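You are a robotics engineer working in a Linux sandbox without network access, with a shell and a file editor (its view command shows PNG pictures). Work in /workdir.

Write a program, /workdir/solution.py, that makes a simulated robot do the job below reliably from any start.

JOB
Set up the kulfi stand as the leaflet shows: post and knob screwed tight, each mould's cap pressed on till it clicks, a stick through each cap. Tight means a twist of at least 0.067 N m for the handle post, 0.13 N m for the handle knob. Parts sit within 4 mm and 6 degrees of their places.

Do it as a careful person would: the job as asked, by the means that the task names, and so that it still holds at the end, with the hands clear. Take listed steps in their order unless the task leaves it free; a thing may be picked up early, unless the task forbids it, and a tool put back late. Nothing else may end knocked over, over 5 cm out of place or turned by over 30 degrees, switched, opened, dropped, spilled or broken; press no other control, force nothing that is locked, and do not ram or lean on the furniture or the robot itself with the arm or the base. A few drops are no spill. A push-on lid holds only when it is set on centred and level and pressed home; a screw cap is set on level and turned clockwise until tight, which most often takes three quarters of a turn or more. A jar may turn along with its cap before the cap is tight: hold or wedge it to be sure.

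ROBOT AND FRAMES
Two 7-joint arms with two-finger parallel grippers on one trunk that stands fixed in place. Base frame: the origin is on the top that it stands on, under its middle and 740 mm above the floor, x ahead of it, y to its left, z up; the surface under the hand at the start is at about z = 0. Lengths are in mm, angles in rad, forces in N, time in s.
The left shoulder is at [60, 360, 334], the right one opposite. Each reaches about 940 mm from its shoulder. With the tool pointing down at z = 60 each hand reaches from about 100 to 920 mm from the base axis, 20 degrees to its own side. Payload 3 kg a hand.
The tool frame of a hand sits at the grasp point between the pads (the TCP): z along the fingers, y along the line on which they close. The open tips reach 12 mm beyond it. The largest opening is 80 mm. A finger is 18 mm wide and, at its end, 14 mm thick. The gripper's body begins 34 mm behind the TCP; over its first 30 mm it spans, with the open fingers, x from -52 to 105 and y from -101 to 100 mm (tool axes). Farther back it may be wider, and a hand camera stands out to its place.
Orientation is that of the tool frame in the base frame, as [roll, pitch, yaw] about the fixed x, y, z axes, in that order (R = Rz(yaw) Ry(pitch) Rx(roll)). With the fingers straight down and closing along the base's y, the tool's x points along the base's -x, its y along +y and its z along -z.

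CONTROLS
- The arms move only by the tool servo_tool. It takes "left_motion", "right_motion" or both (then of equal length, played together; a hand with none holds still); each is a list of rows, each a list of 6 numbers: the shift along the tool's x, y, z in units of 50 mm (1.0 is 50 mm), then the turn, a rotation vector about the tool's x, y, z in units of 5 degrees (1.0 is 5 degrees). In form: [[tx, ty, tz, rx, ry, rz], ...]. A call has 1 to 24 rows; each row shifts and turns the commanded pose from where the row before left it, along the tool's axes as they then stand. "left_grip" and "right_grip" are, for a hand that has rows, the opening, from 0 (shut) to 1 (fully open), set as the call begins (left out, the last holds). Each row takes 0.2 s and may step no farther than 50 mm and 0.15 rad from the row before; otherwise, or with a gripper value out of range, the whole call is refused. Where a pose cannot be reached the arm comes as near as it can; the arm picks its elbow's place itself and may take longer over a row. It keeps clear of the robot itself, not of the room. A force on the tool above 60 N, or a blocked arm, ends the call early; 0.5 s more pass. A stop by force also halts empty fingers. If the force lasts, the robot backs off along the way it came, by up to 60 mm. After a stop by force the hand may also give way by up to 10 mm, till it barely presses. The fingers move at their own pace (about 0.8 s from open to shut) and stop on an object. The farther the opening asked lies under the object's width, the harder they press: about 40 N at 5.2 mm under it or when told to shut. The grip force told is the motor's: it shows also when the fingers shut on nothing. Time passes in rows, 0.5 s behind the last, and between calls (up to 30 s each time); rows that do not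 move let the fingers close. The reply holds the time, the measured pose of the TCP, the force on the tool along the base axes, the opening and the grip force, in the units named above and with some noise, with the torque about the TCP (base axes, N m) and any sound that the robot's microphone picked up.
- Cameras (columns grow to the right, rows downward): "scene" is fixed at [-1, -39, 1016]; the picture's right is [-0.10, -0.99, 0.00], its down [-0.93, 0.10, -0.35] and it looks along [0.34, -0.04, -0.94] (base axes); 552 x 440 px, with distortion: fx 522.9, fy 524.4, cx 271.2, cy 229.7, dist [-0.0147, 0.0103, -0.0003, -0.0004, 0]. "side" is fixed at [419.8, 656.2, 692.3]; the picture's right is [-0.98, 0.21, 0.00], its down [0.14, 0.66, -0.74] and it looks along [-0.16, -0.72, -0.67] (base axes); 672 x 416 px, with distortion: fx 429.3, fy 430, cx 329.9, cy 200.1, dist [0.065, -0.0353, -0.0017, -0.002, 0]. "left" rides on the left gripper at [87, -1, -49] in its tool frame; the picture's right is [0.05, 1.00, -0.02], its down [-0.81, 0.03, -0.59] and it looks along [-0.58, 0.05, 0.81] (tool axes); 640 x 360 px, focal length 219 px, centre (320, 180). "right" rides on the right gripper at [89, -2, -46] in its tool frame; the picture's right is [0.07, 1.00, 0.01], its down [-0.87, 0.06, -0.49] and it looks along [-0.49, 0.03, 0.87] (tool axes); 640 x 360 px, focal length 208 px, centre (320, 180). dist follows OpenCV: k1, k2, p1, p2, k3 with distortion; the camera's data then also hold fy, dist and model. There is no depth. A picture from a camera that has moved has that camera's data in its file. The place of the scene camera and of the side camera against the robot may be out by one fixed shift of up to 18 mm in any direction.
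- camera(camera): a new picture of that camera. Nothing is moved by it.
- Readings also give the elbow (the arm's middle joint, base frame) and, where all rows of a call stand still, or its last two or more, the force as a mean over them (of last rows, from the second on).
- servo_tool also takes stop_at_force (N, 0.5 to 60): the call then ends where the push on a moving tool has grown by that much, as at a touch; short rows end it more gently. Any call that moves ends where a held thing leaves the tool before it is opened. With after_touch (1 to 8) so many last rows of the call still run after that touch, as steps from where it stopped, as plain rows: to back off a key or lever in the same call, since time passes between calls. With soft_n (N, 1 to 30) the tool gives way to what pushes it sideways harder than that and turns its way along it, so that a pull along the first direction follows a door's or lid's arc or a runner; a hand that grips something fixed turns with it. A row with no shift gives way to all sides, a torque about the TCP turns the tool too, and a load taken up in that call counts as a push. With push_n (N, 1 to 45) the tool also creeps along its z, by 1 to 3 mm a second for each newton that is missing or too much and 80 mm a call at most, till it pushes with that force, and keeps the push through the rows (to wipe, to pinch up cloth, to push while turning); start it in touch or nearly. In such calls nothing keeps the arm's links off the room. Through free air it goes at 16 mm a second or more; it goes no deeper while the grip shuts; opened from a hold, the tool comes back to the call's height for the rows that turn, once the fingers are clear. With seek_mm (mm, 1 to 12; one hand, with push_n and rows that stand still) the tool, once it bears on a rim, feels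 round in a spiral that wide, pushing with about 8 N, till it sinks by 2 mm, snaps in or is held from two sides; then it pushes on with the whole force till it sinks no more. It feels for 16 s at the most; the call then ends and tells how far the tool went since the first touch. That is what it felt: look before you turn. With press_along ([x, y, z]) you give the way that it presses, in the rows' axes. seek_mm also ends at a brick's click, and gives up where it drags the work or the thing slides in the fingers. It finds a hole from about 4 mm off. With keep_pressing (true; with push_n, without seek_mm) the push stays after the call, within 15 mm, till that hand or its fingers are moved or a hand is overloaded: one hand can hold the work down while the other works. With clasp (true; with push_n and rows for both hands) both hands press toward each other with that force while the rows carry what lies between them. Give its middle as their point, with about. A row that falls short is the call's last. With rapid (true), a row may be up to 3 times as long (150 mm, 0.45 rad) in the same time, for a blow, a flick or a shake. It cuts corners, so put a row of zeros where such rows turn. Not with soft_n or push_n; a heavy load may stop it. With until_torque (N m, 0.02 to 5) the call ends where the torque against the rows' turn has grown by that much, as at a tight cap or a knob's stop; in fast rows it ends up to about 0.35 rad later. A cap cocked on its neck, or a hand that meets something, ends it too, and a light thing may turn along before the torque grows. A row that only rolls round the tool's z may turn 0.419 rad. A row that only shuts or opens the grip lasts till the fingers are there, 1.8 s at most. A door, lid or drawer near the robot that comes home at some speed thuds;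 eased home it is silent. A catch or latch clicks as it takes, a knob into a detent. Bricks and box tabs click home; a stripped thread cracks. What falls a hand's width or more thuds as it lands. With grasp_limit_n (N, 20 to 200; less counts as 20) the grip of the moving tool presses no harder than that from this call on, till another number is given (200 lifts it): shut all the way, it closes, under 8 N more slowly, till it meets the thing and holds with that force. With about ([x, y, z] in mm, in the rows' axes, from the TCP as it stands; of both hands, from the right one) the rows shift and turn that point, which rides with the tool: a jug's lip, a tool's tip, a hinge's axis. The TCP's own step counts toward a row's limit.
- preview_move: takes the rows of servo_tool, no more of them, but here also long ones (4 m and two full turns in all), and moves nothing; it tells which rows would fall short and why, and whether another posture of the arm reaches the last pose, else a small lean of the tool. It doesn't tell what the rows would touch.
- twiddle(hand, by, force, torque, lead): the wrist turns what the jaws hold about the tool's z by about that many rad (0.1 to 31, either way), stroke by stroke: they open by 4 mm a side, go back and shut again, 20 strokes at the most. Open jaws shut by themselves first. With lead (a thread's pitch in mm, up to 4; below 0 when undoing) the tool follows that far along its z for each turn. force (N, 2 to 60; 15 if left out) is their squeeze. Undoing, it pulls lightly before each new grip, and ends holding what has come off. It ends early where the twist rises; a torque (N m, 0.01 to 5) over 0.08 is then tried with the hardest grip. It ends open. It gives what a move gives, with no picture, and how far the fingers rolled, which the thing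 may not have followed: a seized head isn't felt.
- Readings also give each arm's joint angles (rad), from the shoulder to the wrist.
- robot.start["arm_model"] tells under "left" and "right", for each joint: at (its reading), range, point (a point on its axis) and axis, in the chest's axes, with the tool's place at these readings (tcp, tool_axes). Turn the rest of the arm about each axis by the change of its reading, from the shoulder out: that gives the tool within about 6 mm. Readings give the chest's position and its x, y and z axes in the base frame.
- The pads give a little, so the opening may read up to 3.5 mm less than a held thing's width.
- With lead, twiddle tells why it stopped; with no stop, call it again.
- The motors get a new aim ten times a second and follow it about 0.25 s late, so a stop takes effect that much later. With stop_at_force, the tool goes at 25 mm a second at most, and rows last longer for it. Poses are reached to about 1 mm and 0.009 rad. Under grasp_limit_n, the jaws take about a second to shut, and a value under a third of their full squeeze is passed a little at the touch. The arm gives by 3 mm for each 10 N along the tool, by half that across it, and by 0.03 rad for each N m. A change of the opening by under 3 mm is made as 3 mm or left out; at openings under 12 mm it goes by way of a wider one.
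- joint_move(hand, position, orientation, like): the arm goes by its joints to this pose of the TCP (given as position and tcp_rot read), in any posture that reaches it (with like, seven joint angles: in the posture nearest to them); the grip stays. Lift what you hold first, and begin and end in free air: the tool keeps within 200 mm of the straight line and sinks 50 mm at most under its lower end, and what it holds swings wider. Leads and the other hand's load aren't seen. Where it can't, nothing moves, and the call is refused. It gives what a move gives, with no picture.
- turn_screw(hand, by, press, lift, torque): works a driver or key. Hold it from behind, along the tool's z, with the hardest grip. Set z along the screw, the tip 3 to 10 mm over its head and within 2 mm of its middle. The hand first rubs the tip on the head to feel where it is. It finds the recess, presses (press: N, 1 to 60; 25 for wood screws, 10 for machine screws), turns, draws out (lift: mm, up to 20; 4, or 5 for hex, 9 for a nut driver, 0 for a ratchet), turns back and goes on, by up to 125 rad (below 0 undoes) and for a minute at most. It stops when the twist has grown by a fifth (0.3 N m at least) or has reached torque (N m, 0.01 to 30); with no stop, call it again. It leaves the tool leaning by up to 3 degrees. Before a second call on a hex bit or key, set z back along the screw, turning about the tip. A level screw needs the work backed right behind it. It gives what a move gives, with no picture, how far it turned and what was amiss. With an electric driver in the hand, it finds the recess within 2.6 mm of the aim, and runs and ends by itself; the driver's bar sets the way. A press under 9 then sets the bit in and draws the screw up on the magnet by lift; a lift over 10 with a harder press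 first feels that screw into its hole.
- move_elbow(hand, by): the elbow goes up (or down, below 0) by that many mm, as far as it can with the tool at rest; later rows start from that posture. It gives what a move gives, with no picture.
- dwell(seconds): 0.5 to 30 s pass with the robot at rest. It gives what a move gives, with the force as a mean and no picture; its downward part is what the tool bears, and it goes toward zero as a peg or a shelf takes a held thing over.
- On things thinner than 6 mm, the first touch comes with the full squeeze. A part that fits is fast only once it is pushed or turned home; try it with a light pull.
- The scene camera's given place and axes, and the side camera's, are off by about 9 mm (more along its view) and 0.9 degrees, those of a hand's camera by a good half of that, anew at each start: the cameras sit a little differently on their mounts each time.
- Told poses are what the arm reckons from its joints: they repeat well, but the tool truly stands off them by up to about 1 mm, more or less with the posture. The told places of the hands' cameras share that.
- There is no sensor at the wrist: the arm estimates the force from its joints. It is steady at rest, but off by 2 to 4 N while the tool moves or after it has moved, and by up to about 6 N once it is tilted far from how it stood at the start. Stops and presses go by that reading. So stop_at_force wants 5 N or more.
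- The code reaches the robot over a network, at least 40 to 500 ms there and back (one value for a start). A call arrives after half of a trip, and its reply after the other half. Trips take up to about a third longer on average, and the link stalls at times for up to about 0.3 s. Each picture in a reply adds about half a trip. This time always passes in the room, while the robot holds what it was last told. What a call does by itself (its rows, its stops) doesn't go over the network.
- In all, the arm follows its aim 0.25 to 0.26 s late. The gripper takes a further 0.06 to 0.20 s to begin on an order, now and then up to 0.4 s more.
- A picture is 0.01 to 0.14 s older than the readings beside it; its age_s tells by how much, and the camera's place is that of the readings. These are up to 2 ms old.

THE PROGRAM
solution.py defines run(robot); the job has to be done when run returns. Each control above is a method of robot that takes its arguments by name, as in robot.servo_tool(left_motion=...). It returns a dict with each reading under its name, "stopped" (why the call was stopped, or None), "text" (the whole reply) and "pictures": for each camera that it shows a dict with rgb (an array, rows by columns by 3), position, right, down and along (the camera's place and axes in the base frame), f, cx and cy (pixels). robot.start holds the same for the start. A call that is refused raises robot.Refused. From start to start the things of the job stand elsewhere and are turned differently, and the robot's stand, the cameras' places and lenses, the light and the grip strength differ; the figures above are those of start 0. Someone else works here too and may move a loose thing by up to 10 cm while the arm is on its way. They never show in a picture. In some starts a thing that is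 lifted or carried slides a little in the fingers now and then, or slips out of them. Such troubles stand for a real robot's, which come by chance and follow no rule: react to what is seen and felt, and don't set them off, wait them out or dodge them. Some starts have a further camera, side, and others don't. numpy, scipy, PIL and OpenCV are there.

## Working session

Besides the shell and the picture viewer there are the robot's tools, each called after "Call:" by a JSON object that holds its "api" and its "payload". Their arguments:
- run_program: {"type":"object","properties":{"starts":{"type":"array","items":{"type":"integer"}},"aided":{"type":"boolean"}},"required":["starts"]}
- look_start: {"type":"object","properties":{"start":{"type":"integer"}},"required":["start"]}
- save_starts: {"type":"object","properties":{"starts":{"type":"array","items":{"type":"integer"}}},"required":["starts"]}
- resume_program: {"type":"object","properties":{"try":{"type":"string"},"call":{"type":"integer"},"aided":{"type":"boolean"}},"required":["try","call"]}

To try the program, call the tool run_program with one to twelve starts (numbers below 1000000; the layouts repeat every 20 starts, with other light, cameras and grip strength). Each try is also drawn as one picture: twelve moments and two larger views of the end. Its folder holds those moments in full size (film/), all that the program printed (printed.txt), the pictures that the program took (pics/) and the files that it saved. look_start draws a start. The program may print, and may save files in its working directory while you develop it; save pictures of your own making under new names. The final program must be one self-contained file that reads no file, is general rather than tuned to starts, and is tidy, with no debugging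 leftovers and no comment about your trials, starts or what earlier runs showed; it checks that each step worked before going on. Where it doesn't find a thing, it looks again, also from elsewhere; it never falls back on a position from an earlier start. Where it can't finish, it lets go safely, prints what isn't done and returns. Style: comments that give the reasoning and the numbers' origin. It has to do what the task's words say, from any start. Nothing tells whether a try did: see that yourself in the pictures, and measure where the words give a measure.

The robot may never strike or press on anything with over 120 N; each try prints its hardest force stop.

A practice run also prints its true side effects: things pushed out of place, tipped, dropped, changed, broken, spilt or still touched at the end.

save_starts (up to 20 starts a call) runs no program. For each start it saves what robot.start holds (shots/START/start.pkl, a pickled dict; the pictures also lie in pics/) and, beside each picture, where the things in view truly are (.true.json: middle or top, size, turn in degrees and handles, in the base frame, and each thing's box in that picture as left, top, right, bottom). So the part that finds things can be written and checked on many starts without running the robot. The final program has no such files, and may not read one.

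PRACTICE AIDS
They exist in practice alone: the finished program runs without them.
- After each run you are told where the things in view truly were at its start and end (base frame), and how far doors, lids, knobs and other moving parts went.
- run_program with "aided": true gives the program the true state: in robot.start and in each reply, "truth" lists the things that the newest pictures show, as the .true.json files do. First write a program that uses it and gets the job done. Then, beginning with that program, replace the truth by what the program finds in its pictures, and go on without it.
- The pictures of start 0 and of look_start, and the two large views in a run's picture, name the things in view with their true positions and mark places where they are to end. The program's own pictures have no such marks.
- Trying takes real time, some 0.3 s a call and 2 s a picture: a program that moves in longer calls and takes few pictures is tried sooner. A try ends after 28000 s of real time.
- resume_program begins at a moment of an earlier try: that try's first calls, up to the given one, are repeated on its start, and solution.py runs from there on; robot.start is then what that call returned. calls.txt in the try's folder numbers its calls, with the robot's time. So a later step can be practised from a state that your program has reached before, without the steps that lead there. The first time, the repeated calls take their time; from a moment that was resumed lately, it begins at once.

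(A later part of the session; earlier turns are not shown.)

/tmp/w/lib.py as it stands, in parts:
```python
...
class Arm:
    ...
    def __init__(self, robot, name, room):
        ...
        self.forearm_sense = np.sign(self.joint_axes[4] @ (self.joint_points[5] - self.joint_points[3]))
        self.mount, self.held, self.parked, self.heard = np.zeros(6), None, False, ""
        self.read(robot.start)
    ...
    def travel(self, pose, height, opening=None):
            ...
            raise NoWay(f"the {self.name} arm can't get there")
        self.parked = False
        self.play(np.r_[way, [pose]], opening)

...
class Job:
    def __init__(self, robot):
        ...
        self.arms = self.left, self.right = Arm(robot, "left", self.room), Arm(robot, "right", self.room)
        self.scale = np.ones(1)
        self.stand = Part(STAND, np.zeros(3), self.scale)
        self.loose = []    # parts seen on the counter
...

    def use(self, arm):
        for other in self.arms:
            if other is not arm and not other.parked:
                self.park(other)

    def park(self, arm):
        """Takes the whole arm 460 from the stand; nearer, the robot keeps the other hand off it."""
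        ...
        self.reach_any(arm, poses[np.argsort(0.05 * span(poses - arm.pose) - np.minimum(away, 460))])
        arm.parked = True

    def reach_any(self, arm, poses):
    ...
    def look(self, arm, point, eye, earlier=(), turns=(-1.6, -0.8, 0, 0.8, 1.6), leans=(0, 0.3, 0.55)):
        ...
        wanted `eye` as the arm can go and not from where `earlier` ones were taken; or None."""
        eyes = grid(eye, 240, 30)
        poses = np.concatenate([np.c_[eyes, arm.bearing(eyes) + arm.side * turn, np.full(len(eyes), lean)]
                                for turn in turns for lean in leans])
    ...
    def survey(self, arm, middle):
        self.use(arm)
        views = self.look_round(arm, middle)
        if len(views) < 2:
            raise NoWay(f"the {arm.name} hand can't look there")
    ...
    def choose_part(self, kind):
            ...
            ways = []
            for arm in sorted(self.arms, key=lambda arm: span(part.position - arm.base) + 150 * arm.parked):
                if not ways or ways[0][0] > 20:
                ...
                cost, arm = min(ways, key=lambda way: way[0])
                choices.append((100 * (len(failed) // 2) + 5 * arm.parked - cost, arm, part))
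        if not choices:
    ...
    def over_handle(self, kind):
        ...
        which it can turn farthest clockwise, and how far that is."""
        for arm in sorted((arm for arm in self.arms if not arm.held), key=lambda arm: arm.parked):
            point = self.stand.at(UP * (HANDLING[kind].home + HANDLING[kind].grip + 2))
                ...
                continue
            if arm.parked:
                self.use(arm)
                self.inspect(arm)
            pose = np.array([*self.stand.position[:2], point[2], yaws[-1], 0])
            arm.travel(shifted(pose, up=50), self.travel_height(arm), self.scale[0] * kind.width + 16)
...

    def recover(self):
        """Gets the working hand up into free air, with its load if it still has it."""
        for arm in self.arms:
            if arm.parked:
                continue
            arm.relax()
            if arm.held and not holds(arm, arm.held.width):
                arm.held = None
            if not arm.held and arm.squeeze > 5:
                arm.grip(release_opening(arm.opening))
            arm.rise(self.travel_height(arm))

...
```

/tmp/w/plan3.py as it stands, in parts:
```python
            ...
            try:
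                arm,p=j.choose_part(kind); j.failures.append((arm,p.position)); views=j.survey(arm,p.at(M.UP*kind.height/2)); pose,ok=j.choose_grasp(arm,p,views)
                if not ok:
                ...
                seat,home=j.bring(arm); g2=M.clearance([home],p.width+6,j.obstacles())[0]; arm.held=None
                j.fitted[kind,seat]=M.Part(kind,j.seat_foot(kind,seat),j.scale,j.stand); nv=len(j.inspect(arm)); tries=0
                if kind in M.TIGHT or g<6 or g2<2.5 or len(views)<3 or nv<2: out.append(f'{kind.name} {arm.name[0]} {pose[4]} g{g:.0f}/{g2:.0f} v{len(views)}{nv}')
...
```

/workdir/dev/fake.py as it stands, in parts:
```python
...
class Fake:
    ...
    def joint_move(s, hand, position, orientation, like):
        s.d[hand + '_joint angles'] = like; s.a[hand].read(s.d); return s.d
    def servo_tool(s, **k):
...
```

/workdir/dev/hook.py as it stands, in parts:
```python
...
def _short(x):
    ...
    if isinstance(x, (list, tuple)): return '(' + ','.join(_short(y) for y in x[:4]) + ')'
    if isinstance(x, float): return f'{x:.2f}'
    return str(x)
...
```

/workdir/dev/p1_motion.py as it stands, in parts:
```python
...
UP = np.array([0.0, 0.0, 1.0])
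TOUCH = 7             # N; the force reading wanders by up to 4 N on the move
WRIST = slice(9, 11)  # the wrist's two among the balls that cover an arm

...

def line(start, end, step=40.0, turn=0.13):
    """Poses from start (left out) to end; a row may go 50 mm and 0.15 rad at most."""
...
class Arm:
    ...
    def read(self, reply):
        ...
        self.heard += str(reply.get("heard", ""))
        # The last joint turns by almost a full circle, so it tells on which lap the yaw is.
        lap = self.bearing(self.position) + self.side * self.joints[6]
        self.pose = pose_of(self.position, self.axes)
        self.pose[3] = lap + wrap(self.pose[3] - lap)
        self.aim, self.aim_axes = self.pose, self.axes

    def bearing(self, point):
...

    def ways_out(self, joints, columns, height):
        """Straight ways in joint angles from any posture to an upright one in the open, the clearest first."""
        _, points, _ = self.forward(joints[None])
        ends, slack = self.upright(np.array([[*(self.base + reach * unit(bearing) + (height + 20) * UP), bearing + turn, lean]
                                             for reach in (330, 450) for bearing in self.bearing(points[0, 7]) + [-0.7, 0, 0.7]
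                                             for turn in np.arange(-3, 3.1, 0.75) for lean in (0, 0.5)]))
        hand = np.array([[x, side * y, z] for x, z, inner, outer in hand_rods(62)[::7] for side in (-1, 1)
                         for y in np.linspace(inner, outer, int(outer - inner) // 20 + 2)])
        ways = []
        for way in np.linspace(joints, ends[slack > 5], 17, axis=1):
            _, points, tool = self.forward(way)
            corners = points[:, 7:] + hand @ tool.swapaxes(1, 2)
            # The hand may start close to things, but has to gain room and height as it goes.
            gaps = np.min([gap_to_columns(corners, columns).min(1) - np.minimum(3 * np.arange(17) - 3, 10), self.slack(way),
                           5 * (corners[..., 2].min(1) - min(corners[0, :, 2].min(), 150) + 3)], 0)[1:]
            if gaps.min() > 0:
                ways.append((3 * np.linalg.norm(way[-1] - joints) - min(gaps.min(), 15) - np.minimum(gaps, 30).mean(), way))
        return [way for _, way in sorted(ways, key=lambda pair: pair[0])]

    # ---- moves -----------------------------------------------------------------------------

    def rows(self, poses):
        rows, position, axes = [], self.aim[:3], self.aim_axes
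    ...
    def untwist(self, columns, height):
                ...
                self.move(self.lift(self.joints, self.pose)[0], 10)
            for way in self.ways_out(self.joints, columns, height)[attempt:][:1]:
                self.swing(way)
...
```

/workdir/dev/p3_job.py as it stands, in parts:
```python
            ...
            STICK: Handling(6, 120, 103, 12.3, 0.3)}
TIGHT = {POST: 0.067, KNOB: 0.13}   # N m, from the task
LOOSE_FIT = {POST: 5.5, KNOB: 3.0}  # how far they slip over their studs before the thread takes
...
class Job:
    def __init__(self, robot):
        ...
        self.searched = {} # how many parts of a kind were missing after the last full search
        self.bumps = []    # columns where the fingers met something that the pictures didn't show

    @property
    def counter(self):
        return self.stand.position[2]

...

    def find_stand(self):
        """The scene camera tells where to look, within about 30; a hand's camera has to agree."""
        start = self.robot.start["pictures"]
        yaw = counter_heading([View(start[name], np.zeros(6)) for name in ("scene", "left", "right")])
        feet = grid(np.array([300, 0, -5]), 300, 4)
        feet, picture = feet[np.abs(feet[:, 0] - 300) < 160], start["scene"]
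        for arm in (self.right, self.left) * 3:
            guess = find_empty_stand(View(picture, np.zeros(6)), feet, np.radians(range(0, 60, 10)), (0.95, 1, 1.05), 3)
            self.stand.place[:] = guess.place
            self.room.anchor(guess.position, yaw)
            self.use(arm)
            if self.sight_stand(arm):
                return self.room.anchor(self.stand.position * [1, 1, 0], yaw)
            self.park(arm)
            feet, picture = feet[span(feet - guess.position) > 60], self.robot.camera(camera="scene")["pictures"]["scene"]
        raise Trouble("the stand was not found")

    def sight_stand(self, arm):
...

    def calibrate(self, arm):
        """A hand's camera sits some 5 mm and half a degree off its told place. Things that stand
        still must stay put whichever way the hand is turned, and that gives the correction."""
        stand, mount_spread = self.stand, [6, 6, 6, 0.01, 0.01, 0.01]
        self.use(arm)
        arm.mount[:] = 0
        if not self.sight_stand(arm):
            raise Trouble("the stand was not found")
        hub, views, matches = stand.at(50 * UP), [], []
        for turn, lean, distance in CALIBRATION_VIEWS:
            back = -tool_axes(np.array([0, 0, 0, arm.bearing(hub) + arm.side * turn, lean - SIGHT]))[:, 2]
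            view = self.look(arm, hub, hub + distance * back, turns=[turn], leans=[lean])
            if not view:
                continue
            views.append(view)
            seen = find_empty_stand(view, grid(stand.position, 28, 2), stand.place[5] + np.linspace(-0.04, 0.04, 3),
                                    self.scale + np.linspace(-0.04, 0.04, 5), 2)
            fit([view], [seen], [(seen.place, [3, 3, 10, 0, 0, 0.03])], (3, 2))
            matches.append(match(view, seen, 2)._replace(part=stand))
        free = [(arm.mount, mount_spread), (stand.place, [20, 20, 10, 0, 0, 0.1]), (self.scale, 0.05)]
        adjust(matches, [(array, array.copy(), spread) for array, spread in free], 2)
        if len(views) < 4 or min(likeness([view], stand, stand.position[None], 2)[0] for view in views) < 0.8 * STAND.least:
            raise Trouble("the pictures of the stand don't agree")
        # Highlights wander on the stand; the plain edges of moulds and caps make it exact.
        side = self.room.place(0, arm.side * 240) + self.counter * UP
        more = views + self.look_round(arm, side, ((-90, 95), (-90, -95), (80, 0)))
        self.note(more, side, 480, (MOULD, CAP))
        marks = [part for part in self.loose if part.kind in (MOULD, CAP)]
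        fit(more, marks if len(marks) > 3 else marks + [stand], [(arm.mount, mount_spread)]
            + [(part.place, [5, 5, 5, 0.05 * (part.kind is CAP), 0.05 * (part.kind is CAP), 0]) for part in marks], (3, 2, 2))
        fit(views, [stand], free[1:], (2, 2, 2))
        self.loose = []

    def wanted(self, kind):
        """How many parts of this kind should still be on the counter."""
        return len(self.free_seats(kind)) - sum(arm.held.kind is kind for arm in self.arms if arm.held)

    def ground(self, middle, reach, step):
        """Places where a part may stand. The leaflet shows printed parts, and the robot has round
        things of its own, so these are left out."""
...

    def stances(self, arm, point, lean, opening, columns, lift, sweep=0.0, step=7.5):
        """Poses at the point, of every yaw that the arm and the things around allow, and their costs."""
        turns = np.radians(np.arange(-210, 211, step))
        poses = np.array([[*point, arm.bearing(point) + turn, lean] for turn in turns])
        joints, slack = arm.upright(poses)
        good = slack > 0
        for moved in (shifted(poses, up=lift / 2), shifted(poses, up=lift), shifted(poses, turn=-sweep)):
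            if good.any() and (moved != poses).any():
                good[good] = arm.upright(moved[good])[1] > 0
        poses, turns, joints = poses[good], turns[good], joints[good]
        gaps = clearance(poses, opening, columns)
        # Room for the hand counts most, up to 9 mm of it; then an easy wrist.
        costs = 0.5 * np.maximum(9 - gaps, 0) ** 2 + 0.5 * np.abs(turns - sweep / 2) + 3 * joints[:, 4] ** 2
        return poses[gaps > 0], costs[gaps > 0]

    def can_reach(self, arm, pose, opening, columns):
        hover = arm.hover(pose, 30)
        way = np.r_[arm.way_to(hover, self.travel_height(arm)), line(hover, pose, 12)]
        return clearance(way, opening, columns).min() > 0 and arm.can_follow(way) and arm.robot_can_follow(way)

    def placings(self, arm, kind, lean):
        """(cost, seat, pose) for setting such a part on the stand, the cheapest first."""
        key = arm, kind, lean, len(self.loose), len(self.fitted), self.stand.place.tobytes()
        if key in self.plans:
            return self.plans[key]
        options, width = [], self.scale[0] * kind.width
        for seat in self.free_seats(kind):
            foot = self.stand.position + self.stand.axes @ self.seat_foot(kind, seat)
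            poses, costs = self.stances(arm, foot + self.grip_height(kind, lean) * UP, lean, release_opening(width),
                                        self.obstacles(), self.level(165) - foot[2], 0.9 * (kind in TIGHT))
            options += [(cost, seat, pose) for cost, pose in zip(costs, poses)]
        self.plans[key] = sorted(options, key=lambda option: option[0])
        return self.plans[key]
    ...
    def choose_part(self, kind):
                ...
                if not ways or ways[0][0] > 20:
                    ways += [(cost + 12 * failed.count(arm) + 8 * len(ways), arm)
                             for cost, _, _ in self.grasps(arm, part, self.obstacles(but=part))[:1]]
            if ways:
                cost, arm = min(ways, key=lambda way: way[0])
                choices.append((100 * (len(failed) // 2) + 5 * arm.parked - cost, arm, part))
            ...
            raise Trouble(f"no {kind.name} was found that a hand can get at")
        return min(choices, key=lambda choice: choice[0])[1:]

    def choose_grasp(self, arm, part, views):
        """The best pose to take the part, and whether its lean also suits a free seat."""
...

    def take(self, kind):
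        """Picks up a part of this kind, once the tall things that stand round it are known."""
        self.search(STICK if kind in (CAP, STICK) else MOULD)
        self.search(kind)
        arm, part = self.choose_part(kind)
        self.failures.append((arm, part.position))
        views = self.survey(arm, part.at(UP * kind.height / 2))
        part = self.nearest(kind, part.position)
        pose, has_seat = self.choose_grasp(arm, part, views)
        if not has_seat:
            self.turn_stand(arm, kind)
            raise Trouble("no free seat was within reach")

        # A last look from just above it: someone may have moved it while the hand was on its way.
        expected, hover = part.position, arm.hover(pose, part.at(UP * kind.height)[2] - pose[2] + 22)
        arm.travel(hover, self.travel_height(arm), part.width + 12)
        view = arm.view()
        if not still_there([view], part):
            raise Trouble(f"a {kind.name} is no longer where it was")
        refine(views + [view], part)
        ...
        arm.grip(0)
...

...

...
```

```bash
cd /workdir/dev; cat > /tmp/w/ed.py <<'E'
import re
def sub(f, a, b):
    s = open(f).read(); assert s.count(a) == 1, (f, s.count(a), a[:70]); open(f, 'w').write(s.replace(a, b))
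def put(f, name, new, indent='    '):
    """replace a whole function"""
    s = open(f).read(); m = re.search(rf'^{indent}def {name}\(.*?(?=\n+(?:{indent}(?:def |# ----|@)|\S)|\n*\Z)', s, re.S | re.M); assert m, name
    new = new.strip('\n')
    open(f, 'w').write(s[:m.start()] + new + s[m.end():] if new else s[:m.start()] + s[m.end():].lstrip('\n'))
P1, P2, P3 = ('/workdir/dev/' + n for n in ('p1_motion.py', 'p2_vision.py', 'p3_job.py'))
E
cat > /tmp/w/e1.py <<'E'
from ed import *
put(P1, 'pose_of', '', '')
sub(P1, '''        # The last joint turns by almost a full circle, so it tells on which lap the yaw is.
        lap = self.bearing(self.position) + self.side * self.joints[6]
        self.pose = pose_of(self.position, self.axes)
        self.pose[3] = lap + wrap(self.pose[3] - lap)
        self.aim, self.aim_axes = self.pose, self.axes
''', '''        yaw, lean = heading(self.axes[:, 1]) - np.pi / 2, np.arctan2(self.axes[2, 0], -self.axes[2, 2])
        self.pose = self.on_lap(np.array([*self.position, yaw, lean]), self.joints)
        self.aim, self.aim_axes = self.pose, self.axes

    def on_lap(self, pose, joints):
        """The hand turns by more than a full circle; its joints tell on which lap the yaw is."""
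        off = pose[..., 3] - self.bearing(pose) - self.side * (joints[..., 4] + joints[..., 6])
        return shifted(pose, turn=wrap(off) - off)
''')
put(P1, 'ways_out', '''
    def ways_out(self, joints, columns, height):
        """(straight way in joint angles, its last pose) from any posture to an upright one in the
        open, the clearest first."""
        _, points, _ = self.forward(joints[None])
        poses = np.array([[*(self.base + reach * unit(bearing) + (height + 20) * UP), bearing + turn, lean]
                          for reach in (330, 450) for bearing in self.bearing(points[0, 7]) + [-0.7, 0, 0.7]
                          for turn in np.arange(-3, 3.1, 0.75) for lean in (0, 0.5)])
        ends, slack = self.upright(poses)
        hand = np.array([[x, side * y, z] for x, z, inner, outer in hand_rods(62)[::7] for side in (-1, 1)
                         for y in np.linspace(inner, outer, int(outer - inner) // 20 + 2)])
        ways = []
        for way, pose in zip(np.linspace(joints, ends[slack > 5], 17, axis=1), poses[slack > 5]):
            _, points, tool = self.forward(way)
            corners = points[:, 7:] + hand @ tool.swapaxes(1, 2)
            # The hand may start close to things, but has to gain room and height as it goes.
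            gaps = np.min([gap_to_columns(corners, columns).min(1) - np.minimum(3 * np.arange(17) - 3, 10), self.slack(way),
                           5 * (corners[..., 2].min(1) - min(corners[0, :, 2].min(), 150) + 3)], 0)[1:]
            if gaps.min() > 0:
                ways.append((3 * np.linalg.norm(way[-1] - joints) - min(gaps.min(), 15) - np.minimum(gaps, 30).mean(), way, pose))
        return [way[1:] for way in cheapest_first(ways)]
''')
sub(P1, "for way in self.ways_out(self.joints, columns, height)[attempt:][:1]:", "for way, _ in self.ways_out(self.joints, columns, height)[attempt:][:1]:")
sub(P1, '''def line(start''', '''def cheapest_first(options):
    return sorted(options, key=lambda option: option[0])


def line(start''')

sub(P3, "TOUCH = 7                           # N; the force reading wanders by up to 4 N on the move\n", "ROLLS = np.outer((-1, 1), (1.1, 1.5, 1.9, 2.3, 2.7)).ravel()  # of the forearm, for parts near an arm's base\n")
sub(P3, '''        self.bumps = []    # columns where the fingers met something that the pictures didn't show
''', '''        self.bumps = []    # columns where the fingers met something that the pictures didn't show
        self.tried = []    # poses chosen for the part at hand; another attempt keeps away from them
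        self.undone = [f"{kind.name} {number + 1}" if handling.count > 1 else kind.name
                       for kind, handling in HANDLING.items() for number in range(handling.count)]
''')
put(P3, 'find_stand', '''
    def find_stand(self):
        """A wide search ahead of the robot, and a second picture from above what it has found. The
        left hand does it: the right arm starts near the side wall, whose place isn't known yet."""
        start = self.robot.start["pictures"]
        yaw = counter_heading([View(start[name], np.zeros(6)) for name in ("scene", "left", "right")])
        for left in (0, 200, -200):
            seen = Part(STAND, [290, left, -5], self.scale)
            for reach, step, turns, sizes in ((240, 4, 8, 5), (45, 3, 12, 6)):
                view = self.look(self.left, seen.position + 50 * UP, seen.position + 280 * UP) or self.left.view()
                seen = find_empty_stand(view, grid(seen.position, reach, step), np.arange(turns) * np.pi / 3 / turns,
                                        np.linspace(0.9, 1.1, sizes), 0.85 * step)
            if seen.likeness > STAND.least:
                self.stand.place[:], self.scale[:] = seen.place, seen.scale
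                return self.room.anchor(seen.position * [1, 1, 0], yaw)
        raise Trouble("the stand was not found")
''')
put(P3, 'sight_stand', '')
put(P3, 'calibrate', '''
    def calibrate(self, arm):
        """A hand's camera sits some 5 mm and half a degree off its told place. Things that stand
        still must stay put whichever way the hand is turned, and that gives the correction."""
        stand, mount_spread = self.stand, [6, 6, 6, 0.01, 0.01, 0.01]
        self.use(arm)
        arm.mount[:] = 0
        hub, views, matches = stand.at(50 * UP), [], []
        for turn, lean, distance in CALIBRATION_VIEWS:
            back = -tool_axes(np.array([0, 0, 0, arm.bearing(hub) + arm.side * turn, lean - SIGHT]))[:, 2]
            view = self.look(arm, hub, hub + distance * back, turns=[turn], leans=[lean])
            seen = view and find_empty_stand(view, grid(stand.position, 32, 2), stand.place[5] + np.linspace(-0.06, 0.06, 4),
                                             self.scale + np.linspace(-0.06, 0.06, 7), 2)
            if seen and seen.likeness > 0.7 * STAND.least:
                fit([view], [seen], [(seen.place, [3, 3, 10, 0, 0, 0.03])], (3, 2))
                views.append(view)
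                matches.append(match(view, seen, 2)._replace(part=stand))
        if len(views) < 4:
            raise Trouble("the stand shows in too few pictures")
        free = [(arm.mount, mount_spread), (stand.place, [20, 20, 10, 0, 0, 0.1]), (self.scale, 0.05)]
        adjust(matches, [(array, array.copy(), spread) for array, spread in free], 2)
        if max(np.median(np.abs(misfit(found))) for found in matches) > 2:
            raise Trouble("the pictures of the stand don't agree")
        # Highlights wander on the stand; the plain edges of moulds and caps make it exact.
        side = self.room.place(0, arm.side * 240) + self.counter * UP
        more = views + self.look_round(arm, side, ((-90, 95), (-90, -95), (80, 0)))
        self.note(more, side, 480, (MOULD, CAP))
        marks, self.loose = self.loose, []
        fit(more, marks if len(marks) > 3 else marks + [stand], [(arm.mount, mount_spread)]
            + [(part.place, [5, 5, 5, 0.05 * (part.kind is CAP), 0.05 * (part.kind is CAP), 0]) for part in marks], (3, 2, 2))
        fit(views, [stand], free[1:], (4, 2, 2))

    def get_bearings(self):
        if self.room.origin is not None:
            self.use(self.left)
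        self.find_stand()
        self.calibrate(self.right)
        self.calibrate(self.left)
''')
put(P3, 'inspect', '''
    def inspect(self, arm, eyes=((-10, 55), (-10, -55))):
        views = self.look_round(arm, self.stand.at(70 * UP), eyes)
        self.track_stand(views)
        return views
''')
put(P3, 'stances', '''
    def stances(self, arm, point, lean, opening, columns, lift, sweep=0.0, step=7.5):
        """Poses at the point, of every yaw that the arm and the things around allow, and their costs."""
        turns = np.radians(np.arange(-210, 211, step))
        poses = np.array([[*point, arm.bearing(point) + turn, lean] for turn in turns])
        joints, slack = arm.upright(poses)
        good = slack > 0
        for moved in (shifted(poses, up=lift / 2), shifted(poses, up=lift), shifted(poses, turn=-sweep)):
            if good.any() and (moved != poses).any():
                good[good] = arm.upright(moved[good])[1] > 0
        poses, turns, joints = poses[good], turns[good], joints[good]
        gaps = clearance(poses, opening, columns)
        costs = self.risk(poses, gaps) + 0.5 * np.abs(turns - sweep / 2) + 3 * joints[:, 4] ** 2
        return poses[gaps > 0], costs[gaps > 0]

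    def rolled_stances(self, arm, point, lean, opening, columns):
        """The same with the forearm rolled, which is only worth it where all else is awkward; and their joint angles."""
        poses = np.array([[*point, yaw, lean] for yaw in np.radians(np.arange(0, 360, 5))])
        gaps = clearance(poses, opening, columns)
        poses, gaps = (np.repeat(values[gaps > 0], len(ROLLS), 0) for values in (poses, gaps))
        if not len(poses):
            return poses, gaps, []
        joints, slack = arm.rolled(poses, np.resize(ROLLS, len(poses)))
        poses, good = arm.on_lap(poses, joints), slack > 0
        return poses[good], (self.risk(poses, gaps) + 30 - np.minimum(slack, 20) / 2)[good], joints[good]

    def risk(self, poses, gaps):
        """Room for the hand counts, up to 9 mm of it, and so does being like a pose that has failed."""
        alike = [np.abs((poses - pose) / [20, 20, 40, 0.4, 0.12]).max(1) < 1 for pose in self.tried]
        return 0.5 * np.maximum(9 - gaps, 0) ** 2 + 8 * sum(alike)
''')
sub(P3, "key = arm, kind, lean, len(self.loose), len(self.fitted), self.stand.place.tobytes()", "key = arm, kind, lean, len(self.loose), len(self.fitted), len(self.tried), self.stand.place.tobytes()")
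sub(P3, "self.plans[key] = sorted(options, key=lambda option: option[0])", "self.plans[key] = cheapest_first(options)")
put(P3, 'grasps', '''
    def grasps(self, arm, part, columns, views=(), rolled=False):
        """Unlike ways to take the part, the cheapest first. The placings that follow keep its lean."""
        options, low, opening = [], part.kind in (KNOB, CAP), part.width + 12
        if rolled and not (low and span(part.position - arm.base) < 330):
            return options
        for lean in (lean for lean in LEANS if self.grip_height(part.kind, lean) < self.highest_grip(part.kind, lean)):
            point = part.position + self.grip_height(part.kind, lean) * part.axes[:, 2]
            if rolled:
                poses, costs, postures = self.rolled_stances(arm, point, lean, opening, columns)
            else:
                # Low parts lie between tall ones, so their yaws are tried finely; tall ones stand in sockets.
                poses, costs = self.stances(arm, point, lean, opening, columns, 0 if low else 28, step=2.5 if low else 7.5)
                postures = [None] * len(poses)
            if len(poses):
                placings = self.placings(arm, part.kind, lean)
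                costs += 0.7 * placings[0][0] if placings else 45
                costs += 6 * abs(lean - HANDLING[part.kind].lean) + 80 * np.abs(tool_axes(poses)[:, :, 1] @ part.axes[:, 2])
                if low and views:
                    costs += 25 * darkness_beside(views, part, poses[:, 3])
                options += [Grasp(cost, placings, posture, pose) for cost, posture, pose in zip(costs, postures, poses)]
        return spaced(cheapest_first(options))
''')
sub(P3, "TIGHT = {POST: 0.067", '''Grasp = namedtuple("Grasp", "cost placings posture pose")  # with no posture, the arm is upright
TIGHT = {POST: 0.067''')
sub(P3, '''                    ways += [(cost + 12 * failed.count(arm) + 8 * len(ways), arm)
                             for cost, _, _ in self.grasps(arm, part, self.obstacles(but=part))[:1]]
''', '''                    grasps = self.grasps(arm, part, columns) or self.grasps(arm, part, columns, rolled=True)
                    ways += [(grasp.cost + 12 * failed.count(arm) + 8 * len(ways), arm) for grasp in grasps[:1]]
''')
sub(P3, "            ways = []\n            for arm in sorted(self.arms, key=lambda arm: span(part", "            ways, columns = [], self.obstacles(but=part)\n            for arm in sorted(self.arms, key=lambda arm: span(part")
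sub(P3, "cost, arm = min(ways, key=lambda way: way[0])", "cost, arm = cheapest_first(ways)[0]")
sub(P3, "return min(choices, key=lambda choice: choice[0])[1:]", "return cheapest_first(choices)[0][1:]")
put(P3, 'choose_grasp', '''
    def way_in(self, arm, grasp, opening, columns):
        """(joint angles to swing through, pose to start from) for a rolled posture, () for an upright
        one, and None if the arm can't get there."""
        if grasp.posture is None:
            return () if self.can_reach(arm, grasp.pose, opening, columns) else None
        top, joints = arm.lift(grasp.posture, grasp.pose)
        for way, start in arm.ways_out(joints, self.obstacles(), self.travel_height(arm))[:3] if top[2] > grasp.pose[2] + 25 else ():
            if self.can_reach(arm, start, opening, columns):
                return way[::-1], start
        return None

    def choose_grasp(self, arm, part, views):
        """The best pose to take the part that also suits a free seat, and the way in; or None."""
        columns = self.obstacles(but=part)
        for kind in SOCKETS if part.kind in (KNOB, CAP) else ():
            sockets = spot(views, kind, self.scale, grid([*part.position[:2], self.level(BOARD)], 140, 2.5))
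            columns += [socket.columns()[0] for socket in sockets if span(socket.position - part.position) > part.width / 2 + 3]
        unfit = set()
        for grasp in cheapest_first(self.grasps(arm, part, columns, views) + self.grasps(arm, part, columns, views, True)):
            if grasp.pose[4] not in unfit and (way := self.way_in(arm, grasp, part.width + 12, columns)) is not None:
                if self.choose_seat(arm, part.kind, grasp.placings):
                    return grasp.pose, way
                unfit.add(grasp.pose[4])
        if not unfit:
            raise NoWay(f"the {arm.name} hand can't get at a {part.kind.name}")
        return None
''')
put(P3, 'take', '''
    def take(self, kind):
        """Picks up a part of this kind, once the tall things that stand round it are known."""
        self.search(STICK if kind in (CAP, STICK) else MOULD)
        self.search(kind)
        arm, part = self.choose_part(kind)
        self.failures.append((arm, part.position))
        views = self.survey(arm, part.at(UP * kind.height / 2))
        part = self.nearest(kind, part.position)
        pose, way = self.choose_grasp(arm, part, views) or self.turn_stand(arm, kind)
        self.tried.append(pose)
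        expected, lift = part.position, part.at(UP * kind.height)[2] - pose[2] + 22
        hover = shifted(pose, up=lift) if way else arm.hover(pose, lift)
        arm.travel(way[1] if way else hover, self.travel_height(arm), part.width + 12)
        if way:
            if not (arm.swing(way[0]) and arm.robot_can_follow(line(arm.pose, pose, 10))):
                raise NoWay(f"the {arm.name} arm can't roll its forearm there")
            arm.move(hover, 10, rest=1)

        # A last look from just above it: someone may have moved it while the hand was on its way.
        view = arm.view()
        if not still_there([view], part):
            raise Trouble(f"a {kind.name} is no longer where it was")
        refine(views + [view], part)
        pose, hover = shifted([pose, hover], part.position - expected)
        arm.settle(hover)
        if arm.feel(np.r_[line(arm.aim, pose, 6), [pose]]) and \\
                arm.pose[2] > min(pose[2] + 6, part.position[2] + self.highest_grip(kind, pose[4])):
            self.bumps += [[*(arm.position + side * arm.axes[:, 1] * (arm.opening / 2 + 7))[:2], 7, arm.pose[2] - 8]
                           for side in (-1, 1)]
            raise Trouble(f"the hand met something beside a {kind.name}")
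        arm.grip(0)
        if not holds(arm, part.width):
            raise Trouble(f"the grip missed a {kind.name}")
        self.loose.remove(part)
        arm.held, arm.source, self.bumps = part.held_by(arm), arm.pose, []
        # The flat pads centre the part between them and square it to their faces.
        arm.held.place[1] = 0
        arm.held.rest_axes = tool_axes(np.array([0, 0, 0, 0, upright_lean(arm.held)])).T
        arm.move(hover if kind in (KNOB, CAP) else shifted(arm.pose, up=28), 12)
        return arm

    def get_clear(self, arm):
        arm.untwist(self.obstacles(), self.travel_height(arm))
        arm.rise(self.travel_height(arm))
''')
put(P3, 'bring', '''
    def bring(self, arm, again):
        """Carries the load to just over a free seat; returns the seat and the pose that seats it."""
        part, kind = arm.held, arm.held.kind
        self.get_clear(arm)
        self.use(arm)
        # A hand that leans far sees too little of the stand as it comes down, so it looks first.
        look_first = again or upright_lean(part) > 0.75
        if look_first:
            self.inspect(arm)
        seat, pose = self.choose_seat(arm, kind, self.placings(arm, kind, upright_lean(part))) or self.turn_stand(arm, kind)
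        self.tried.append(pose)

        def seated():
            home = np.array([0, 0, 0, pose[3], upright_lean(part)])
            foot = self.stand.position + self.stand.axes @ self.seat_foot(kind, seat)
            return shifted(home, foot - tool_axes(home) @ part.place[:3])

        def check():
            view, known = self.view(arm), self.stand.place.copy()
            if not look_first and self.track_stand([view]) > 3:
                raise Trouble("the stand has been moved")
            if self.stand in self.marks():
                # One slanting picture of the bare, shiny stand is worth less than two from above.
                self.stand.place[:] = known

        high = shifted(seated(), up=self.level(163) - self.level(HANDLING[kind].home))
        arm.travel(high, self.travel_height(arm))
        arm.straighten()
        check()
        over = self.scale[0] * (HANDLING[kind].entry - HANDLING[kind].home)
        arm.move(shifted(seated(), up=over + 14), 25, rest=1)
        check()
        arm.settle(shifted(seated(), up=over + 8))
        return seat, seated()
''')
put(P3, 'lower', '''
    def lower(self, arm, home, beyond):
        """Goes down till something bears, the last 6 mm slowly; tells how far over `home` that was."""
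        slow = shifted(home, up=6)
        way = line(slow, shifted(home, up=-beyond), 2)
        if not arm.feel(np.r_[line(arm.aim, slow, 5), way] if arm.aim[2] > slow[2] else way):
            raise Trouble("the hand met nothing where the stand should be")
        return arm.pose[2] - home[2]
''')
sub(P3, "heights.append(self.lower(arm, shifted(slipped, shift), 8))", "heights.append(self.lower(arm, shifted(slipped, shift), 16))")
put(P3, 'press_cap', '''
    def press_home(self, arm):
        """Pushes on till the cap clicks, which may take 42 N. Each mm of the arm's give adds about
        3 N; it also gives to the side, which the aim makes up for."""
        touch, rest = arm.pose, arm.push
        while arm.push - rest < 46 and touch[2] - arm.aim[2] < 24:
            step = 4 if arm.push - rest < 30 else 2
            arm.move(shifted(arm.aim, (touch - arm.pose)[:3] * [1, 1, 0], up=-step), 2, rest=2, pressing=True)
            if "snap" in arm.heard:
                break
        arm.move(shifted(touch, up=min(arm.pose[2] - touch[2], 0)), 4)

    def press_cap(self, arm, home):
        arm.heard = ""
        if self.lower(arm, home, 14) > 7:
            raise Trouble("a cap met the mould's rim")
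        self.press_home(arm)
        self.let_go(arm)
        # For a cap too stiff for the pads' friction, the shut fingertips push on its boss.
        boss = shifted(home, up=self.level(HANDLING[CAP].home + CAP.height) + self.grip_height(CAP, home[4]) - 2 - home[2])
        for _ in range(2):
            if "snap" not in arm.heard:
                arm.settle(shifted(boss, up=20))
                arm.grip(0)
                self.lower(arm, boss, 10)
                self.press_home(arm)
                arm.move(shifted(boss, up=30), 8)
        if "snap" not in arm.heard:
            print("A cap was pressed with over 42 N, but no click was heard.")
''')
put(P3, 'push_cap', '')
put(P3, 'add', '''
    def place(self, kind):
        """Takes a part of this kind, unless a hand still holds one, and sets it on the stand."""
        holder = next((arm for arm in self.arms if arm.held), None)
        arm = holder or self.take(kind)
        seat, home = self.bring(arm, bool(holder))
        self.placed = arm, seat
        if kind in TIGHT:
            self.start_thread(arm, home)
        elif kind is CAP:
            self.press_cap(arm, home)
        elif self.lower(arm, home, 16) > 6:
            raise Trouble(f"a {kind.name} did not go in")
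        else:
            self.let_go(arm)

    def confirm(self, kind, arm, seat):
        """Sees that the part sits where it belongs; if it doesn't show, from other sides as well."""
        foot = self.seat_foot(kind, seat)
        for eyes in (((-10, 55), (-10, -55)), ((70, 40), (-80, 0), (50, -60))):
            part = self.fitted[kind, seat] = Part(STICK_END if kind is STICK else kind, foot, self.scale, self.stand)
            views = self.inspect(arm, eyes)
            if kind in TIGHT:
                return self.tighten(kind)
            refine(views, part, 2)
            if part.likeness > 0.7 * part.kind.least and np.linalg.norm(part.place[:3] - foot) < 6:
                return True
        return False

    def add(self, kind):
        """Puts one more part of this kind on the stand; a new attempt goes on where the last one ended."""
        if not self.placed or self.placed[0].held:
            self.place(kind)
        seat, confirmed = self.placed[1], self.confirm(kind, *self.placed)
        self.placed = None
        if not confirmed:
            del self.fitted[kind, seat]
            raise Trouble(f"a {kind.name} is not in its place")
        self.tried = []
        self.undone.pop(0)
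''')
sub(P3, "        self.undone = [f", "        self.placed = None # (arm, seat) of a part that has been set down but not checked yet\n        self.undone = [f")
sub(P3, "if arm.move(pose, 6, rest=1, stop_at_force=TOUCH):", "if arm.feel(np.r_[line(arm.aim, pose, 6), [pose]]):")
put(P3, 'tighten', '''
    def tighten(self, kind):
        """Screws the part down in strokes; False if it isn't on its stud. Left alone the stand spins
        along at under 0.1 N m, so the hand also presses it on the counter: 6 mm of the arm's give
        are 15 N, which hold about 0.4 N m. That it slips beyond this spares the thread."""
        arm, pose, stroke = self.over_handle(kind)
        width, depth, turned = self.scale[0] * kind.width, 6, 0.0

        def turn(by, pace, **stop):
            """One stroke. The twist read after letting go is the reading's own offset."""
            arm.grip(0, pressing=True)
            if not holds(arm, width):
                raise Trouble(f"the grip missed the {kind.name}")
            arm.move(shifted(pose, up=-depth), 4, pressing=True)
            stopped = arm.move(shifted(pose, up=-depth, turn=-by), turn=pace, pressing=True, **stop)
            twist, yaw = arm.twist, arm.aim[3]
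            arm.move(shifted(arm.aim, up=pose[2] - arm.aim[2]), 8, pressing=True)
            arm.grip(width + 12, pressing=True)
            twist -= arm.twist
            arm.move(np.array([*pose[:3], yaw, 0]), pressing=True)
            arm.move(pose, turn=0.38, pressing=True)
            return stopped, twist, pose[3] - yaw

        def is_tight():
            """Short, slow strokes. One twist is read to about 0.07 N m, so each has to exceed what is
            asked, and together they have to do so by four times that."""
            excess = 0.0
            while excess < 0.3:
                over = turn(0.3, 0.03)[1] - TIGHT[kind]
                if over < 0.02:
                    return False
                excess += over
            return True

        arm.grip(0, pressing=True)
        if arm.opening < width / 2:
            return False
        # Either thread takes about seven turns at the most.
        while turned < 12 * 2 * np.pi:
            stopped, twist, by = turn(stroke, 0.2, until_torque=0.3)
            turned += max(by, 2)
            if stopped or twist > 0.15:
                if is_tight():
                    arm.move(shifted(pose, up=50))
                    self.inspect(arm)
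                    return True
                depth = min(depth + 1.5, 12)
            if abs(arm.joints[2]) > 0.8:
                # The elbow has crept sideways with the strokes.
                arm.move(shifted(pose, up=50))
                self.get_clear(arm)
                arm, pose, stroke = self.over_handle(kind)
        raise Trouble(f"the {kind.name} does not get tight")
''')
put(P3, 'turn_stand', '''
    def turn_stand(self, server, kind):
        """Turns the stand by its knob till a free seat is on the far side from that arm, where
        every lean suits it, and ends the attempt. Clockwise keeps the knob tight."""
        if kind not in TIGHT:
            seats = heading(self.stand.at(SEATS[self.free_seats(kind)]) - self.stand.position)
            angle = np.min((seats - server.bearing(self.stand.position) - 0.5) % (2 * np.pi)) + 0.5
            arm, pose, stroke = self.over_handle(KNOB)
            turned = shifted(pose, turn=-min(stroke, angle))
            arm.grip(0, pressing=True)
            arm.move(turned, turn=0.1, rest=1, pressing=True)
            self.stand.place[5] += turned[3] - pose[3]
            self.let_go(arm)
            self.inspect(arm)
        raise Trouble("no free seat was within reach")
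''')
sub(P3, "            arm.rise(self.travel_height(arm))\n\n    def persist", "            self.get_clear(arm)\n\n    def persist")
put(P3, 'persist', '''
    def persist(self, step, *arguments, attempts=10):
        """Tries the step till it works; False if it doesn't."""
        for attempt in range(attempts):
            try:
                if attempt:
                    self.recover()
                step(*arguments)
                return True
            except (Trouble, self.robot.Refused) as trouble:
                print(f"Setback: {trouble}")
        return False
''')
put(P3, 'assemble', '''
    def assemble(self):
        """The leaflet's steps in its order."""
        return self.persist(self.get_bearings, attempts=4) and \\
            all(self.persist(self.add, kind) for kind, handling in HANDLING.items() for _ in range(handling.count))
''')
put(P3, 'withdraw', '''
    def withdraw(self):
        """Sets what a hand still holds back where it came from, and takes the hands away."""
        for arm in self.arms:
            if arm.held:
                self.use(arm)
                arm.travel(arm.hover(arm.source, 30), self.travel_height(arm))
                arm.feel(line(arm.aim, shifted(arm.source, up=-3), 5))
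                self.let_go(arm)
            if not arm.parked:
                self.park(arm)
''')
put(P3, 'run', '''
def run(robot):
    job = Job(robot)
    if not job.assemble():
        print("Not done:", ", ".join(job.undone))
        job.persist(job.recover, attempts=2)
    job.persist(job.withdraw, attempts=3)
''', '')
H='/workdir/dev/hooks.txt'
sub(H, "_wrap(Job, 'add', 1, lambda s, r, k: f'{r[0].likeness:.2f} off {r[0].place[:3] - r[1]} {_err(r[0])}')", "_wrap(Job, 'add', 1)\n_wrap(Job, 'confirm', 0, lambda s, r, k, a, n: f'{s.fitted[k, n].likeness:.2f} off {s.fitted[k, n].place[:3] - s.seat_foot(k, n)} {_err(s.fitted[k, n])} {r}')")
sub(H, "_wrap(Job, 'bring', 0, lambda s, r, a: ", "_wrap(Job, 'bring', 0, lambda s, r, a, g: ")
sub(H, "_wrap(Job, 'choose_grasp', 0, _res)", "_wrap(Job, 'choose_grasp', 0, lambda s, r, *a: f'{r[0]} {\"ROLLED \" + str(r[1][0][-1]) if r[1] else \"\"}' if r else 'None')")
sub(H, "'push_cap', 'withdraw'): _wrap(Job, _n, 1)", "'withdraw'): _wrap(Job, _n, 1)\n_wrap(Job, 'press_home', 1)\n_wrap(Arm, 'swing', 0, lambda s, r, w: f'{r} {s.joints}')")
sub(H, "_wrap(Arm, 'mean_twist', 0, lambda s, r, *a: f'{r:.3f} z {s.pose[2]:.1f} yaw {s.pose[3]:.2f} push {s.push:.1f}')\n", "")
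sub('/workdir/dev/hook.py', "    if isinstance(x, float)", "    if isinstance(x, np.ndarray) and x.ndim > 1: return str(x[-1])\n    if isinstance(x, float)")
E
cd /tmp/w && python3 e1.py && /workdir/dev/build; grep -n -A8 "def mean_twist" /workdir/dev/old2/p1_motion.py
```

```text
1524 /tmp/w/lib.py
319:    def mean_twist(self, readings):
320-        twists = [self.twist]
321-        while len(twists) < readings:
322-            self.play(self.aim[None], pressing=True)
323-            twists.append(self.twist)
324-        return np.mean(twists)
325-
326-    def relax(self):
327-        """Takes back any push, and reads the gripper anew."""
```

```bash
cd /tmp/w; cat > e2.py <<'E'
from ed import *
sub(P1, 'self.mount, self.held, self.parked, self.heard = np.zeros(6), None, False, ""', 'self.mount, self.held, self.heard = np.zeros(6), None, ""')
sub(P1, "        self.parked = False\n", "")
put(P3, 'use', '''
    def use(self, arm):
        if arm is not self.working:
            self.park(self.working)
            self.working = arm
''')
sub(P3, "        arm.parked = True\n", "")
sub(P3, "        self.scale = np.ones(1)\n", "        self.working, self.scale = self.left, np.ones(1)\n")
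sub(P3, "        eyes = grid(eye, 240, 30)\n", "        self.use(arm)\n        eyes = grid(eye, 240, 30)\n")
sub(P3, "        self.use(arm)\n        arm.mount[:] = 0\n", "        arm.mount[:] = 0\n")
sub(P3, "        if self.room.origin is not None:\n            self.use(self.left)\n", "")
sub(P3, "        self.use(arm)\n        views = self.look_round(arm, middle)\n", "        views = self.look_round(arm, middle)\n")
sub(P3, "150 * arm.parked", "150 * (arm is not self.working)")
sub(P3, "5 * arm.parked", "5 * (arm is not self.working)")
sub(P3, "        self.get_clear(arm)\n        self.use(arm)\n", "        self.get_clear(arm)\n")
sub(P3, "key=lambda arm: arm.parked)", "key=lambda arm: arm is not self.working)")
sub(P3, "            if arm.parked:\n                self.use(arm)\n                self.inspect(arm)\n", "            if arm is not self.working:\n                self.inspect(arm)\n")
put(P3, 'recover', '''
    def recover(self):
        """Gets the working hand up into free air, with its load if it still has it."""
        arm = self.working
        arm.relax()
        if arm.held and not holds(arm, arm.held.width):
            arm.held = None
        if not arm.held and arm.squeeze > 5:
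            arm.grip(release_opening(arm.opening))
        self.get_clear(arm)
''')
sub(P3, "            if not arm.parked:\n                self.park(arm)\n", "        self.park(self.working)\n")
sub('/workdir/dev/fake.py', "s.d[hand + '_joint angles'] = like;", "s.d[hand + '_joint angles'] = like; s.d[hand + '_position'] = position; s.d[hand + '_tcp_rot'] = orientation;")
s=open('plan3.py').read(); a=s.index("                arm,p=j.choose_part"); b=s.index("                j.fitted[kind,seat]")
s=s[:a]+'''                arm,p=j.choose_part(kind); j.failures.append((arm,p.position)); views=j.survey(arm,p.at(M.UP*kind.height/2)); pose,way=j.choose_grasp(arm,p,views) or j.turn_stand(arm,kind)
                g=M.clearance([pose],p.width+12,j.obstacles(p))[0]
                arm.travel(way[1] if way else arm.hover(pose,30),j.travel_height(arm))
                if way: out.append(f'ROLLED {kind.name} {p.position[:2].round()} {way[0][-1]} {np.abs(arm.joints-way[0][0]).max():.2f}'); arm.swing(way[0])
                arm.move(pose,10); j.loose.remove(p); arm.held=p.held_by(arm); arm.move(M.shifted(pose,up=25) if way else arm.hover(pose,28),12)
                seat,home=j.bring(arm,False); g2=M.clearance([home],p.width+6,j.obstacles())[0]; arm.held=None; j.tried=[]
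'''+s[b:]
open('plan3.py','w').write(s)
E
python3 e2.py && /workdir/dev/build; grep -n parked lib.py; (timeout 570 python3 plan3.py 11 15 14 6 7 > a.txt 2>&1 &  timeout 570 python3 plan3.py 16 17 18 19 4 > b.txt 2>&1; wait); cat a.txt b.txt | cut -c1-700
```

```text
1514 /tmp/w/lib.py
11 130 post l 0.7 g10/51 v32; Tl4.7; ROLLED knob [246. 348.] [ 0.11  0.2  -0.25  2.85 -2.67 -0.11 -3.22] 0.37; knob l 0.0 g9/10 v32; Tl4.7; !the right hand can't get at a cap ['choose_grasp']28; !the right hand can't get at a cap ['choose_grasp']28; !the right hand can't get at a cap ['choose_grasp']28; !the right hand can't get at a cap ['choose_grasp']28; !the right hand can't get at a cap ['choose_grasp']28; !no free seat was within reach ['turn_stand']28; !no free seat was within reach ['turn_stand']28; !no free seat was within reach ['turn_stand']28
15 68 post l 0.7 g9/49 v32; Tl4.7; !no free seat was within reach ['turn_stand']28; !no free seat was within reach ['turn_stand']28; !no free seat was within reach ['turn_stand']28
14 53 post l 0.45 g17/49 v32; Tl4.7; knob l 0.6 g15/10 v32; Tl4.7; cap r 0.7 g26/2 v32
6 57 post l 1.0 g12/37 v32; Tr4.7; knob l 1.0 g10/11 v32; Tr4.7; mould l 0.8 g30/2 v32; cap r 0.3 g4/4 v32
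7 53 post l 0.2 g17/52 v32; Tl4.7; knob l 0.45 g12/10 v32; Tl4.7; cap r 0.1 g5/2 v32
16 63 post l 0.7 g25/54 v32; Tl4.7; knob l 0.7 g7/11 v32; Tl4.7
17 62 post l 0.7 g11/54 v32; Tl4.7; knob l 0.7 g10/11 v32; Tl4.7
18 55 post l 0.7 g13/48 v32; Tl4.7; knob l 0.6 g9/10 v32; Tl4.7; cap r 0.6 g11/2 v32
19 52 post l 0.45 g24/48 v32; Tl4.7; knob l 0.7 g24/10 v32; Tl4.7
4 57 post l 0.9 g14/51 v32; Tl4.7; knob l 0.9 g8/11 v32; Tl4.7
```

```bash
cd /tmp/w; cat > t.py <<'E'
import sys; sys.argv=sys.argv[:1]
exec(open('plan3.py').read())
def prep(n,upto):
    j=setup(n)
    j.loose=[M.Part(K[u['name']],np.r_[u['centre'][:2],j.counter+(8 if u['kind'] in ('stick','mould','post') else 0)],j.scale) for u in L[n] if u['kind'] not in ('stand','cap')]+[M.Part(M.CAP,np.r_[c,j.counter+8],j.scale) for c in CAPS[n]]
    for kind in M.HANDLING:
        if kind is upto: break
        j.loose=[p for p in j.loose if p.kind is not kind]
        for s in j.free_seats(kind): j.fitted[kind,s]=M.Part(kind,j.seat_foot(kind,s),j.scale,j.stand)
    return j
if __name__=='__main__':
  for n,kind in ((11,M.CAP),(15,M.KNOB)):
    j=prep(n,kind); print(n,j.stand.place,j.scale)
    for p in j.loose:
        if p.kind is kind:
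            for arm in j.arms:
                for ro in (0,1):
                    g=j.grasps(arm,p,j.obstacles(p),rolled=ro)
                    if g and (n==15 or g[0].cost>15): print(p.position,arm.name,ro,len(g),*[f'\n     {x.cost:.0f} {x.pose[3:]} pl{len(x.placings)} {x.posture} '+(str(arm.lift(x.posture,x.pose)[0][2]-x.pose[2]) if ro else '') for x in g[:3]])
E
cp t.py prep.py; python3 t.py | cut -c1-160
```

```text
11 [297.    95.    -4.31   0.     0.    -1.68] [0.99]
[252.   -94.     3.69] right 1 24 
     24 [1.05 0.45] pl38 [-0.39  0.95  1.13  2.51 -1.1   1.15  0.69] 50.0 
     24 [1.31 0.45] pl38 [-0.28  0.84  1.09  2.53 -1.1   1.11  0.49] 100.0 
     24 [1.57 0.45] pl38 [-0.15  0.7   1.02  2.56 -1.1   1.03  0.29] 120.00000000000001
[ 327.73 -188.39    3.69] right 1 24 
     24 [1.83 0.45] pl38 [ 0.24  0.32  0.37  2.7  -1.1   0.61 -0.17] 120.00000000000001 
     24 [2.09 0.45] pl38 [ 1.06  0.3  -0.41  2.76 -1.1   0.37 -0.35] 120.00000000000001 
     24 [2.36 0.45] pl38 [ 1.65  0.48 -0.96  2.8  -1.1   0.07 -0.5 ] 90.0
[ 313.2  -291.47    3.69] right 1 24 
     24 [1.66 0.45] pl38 [ 0.84  0.25 -0.49  2.88 -1.1   0.36 -0.2 ] 40.0 
     24 [1.92 0.45] pl38 [ 0.39  0.22 -0.08  2.87 -1.5   0.43 -0.12] 30.0 
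     24 [2.18 0.45] pl38 [ 1.46  0.54 -1.04  2.79 -1.9  -0.01  0.22] 0.0
[ 233.8  -257.54    3.69] right 1 24 
     24 [1.66 0.45] pl38 [ 1.18  0.59 -0.17  2.57  2.7  -0.4  -3.33] 40.0 
     24 [1.92 0.45] pl38 [ 1.84  0.78 -1.01  2.69 -2.3  -0.35  1.28] 50.0 
     24 [2.18 0.45] pl38 [ 1.97  0.72 -1.15  2.86 -1.9  -0.23  0.6 ] 50.0
[  24.66 -233.5     3.69] right 1 24 
     31 [1.22 0.8 ] pl42 [-0.16  1.04  1.01  2.88 -1.1   1.19  1.02] 40.0 
     31 [1.13 0.9 ] pl48 [-0.27  1.21  0.99  2.83 -1.1   1.36  1.08] 60.0 
     32 [-0.61 -0.45] pl24 [ 2.2   0.55  0.08  2.69  2.7  -0.36  0.19] 50.0
15 [275.   -72.    -9.56   0.     0.    -1.03] [0.97]
[-26.    73.    -9.56] left 1 5 
     29 [-7.68 -0.45] pl13 [ 2.25  0.33 -0.32  2.73 -2.7   0.32 -3.02] 20.0 
     31 [-4.45  1.  ] pl19 [ 2.14  0.4   0.08  2.92 -2.3   1.14  0.13] 10.0 
     33 [-4.36  0.9 ] pl21 [ 1.57  0.42  0.5   2.91 -2.3   1.14 -0.03] 20.0
```

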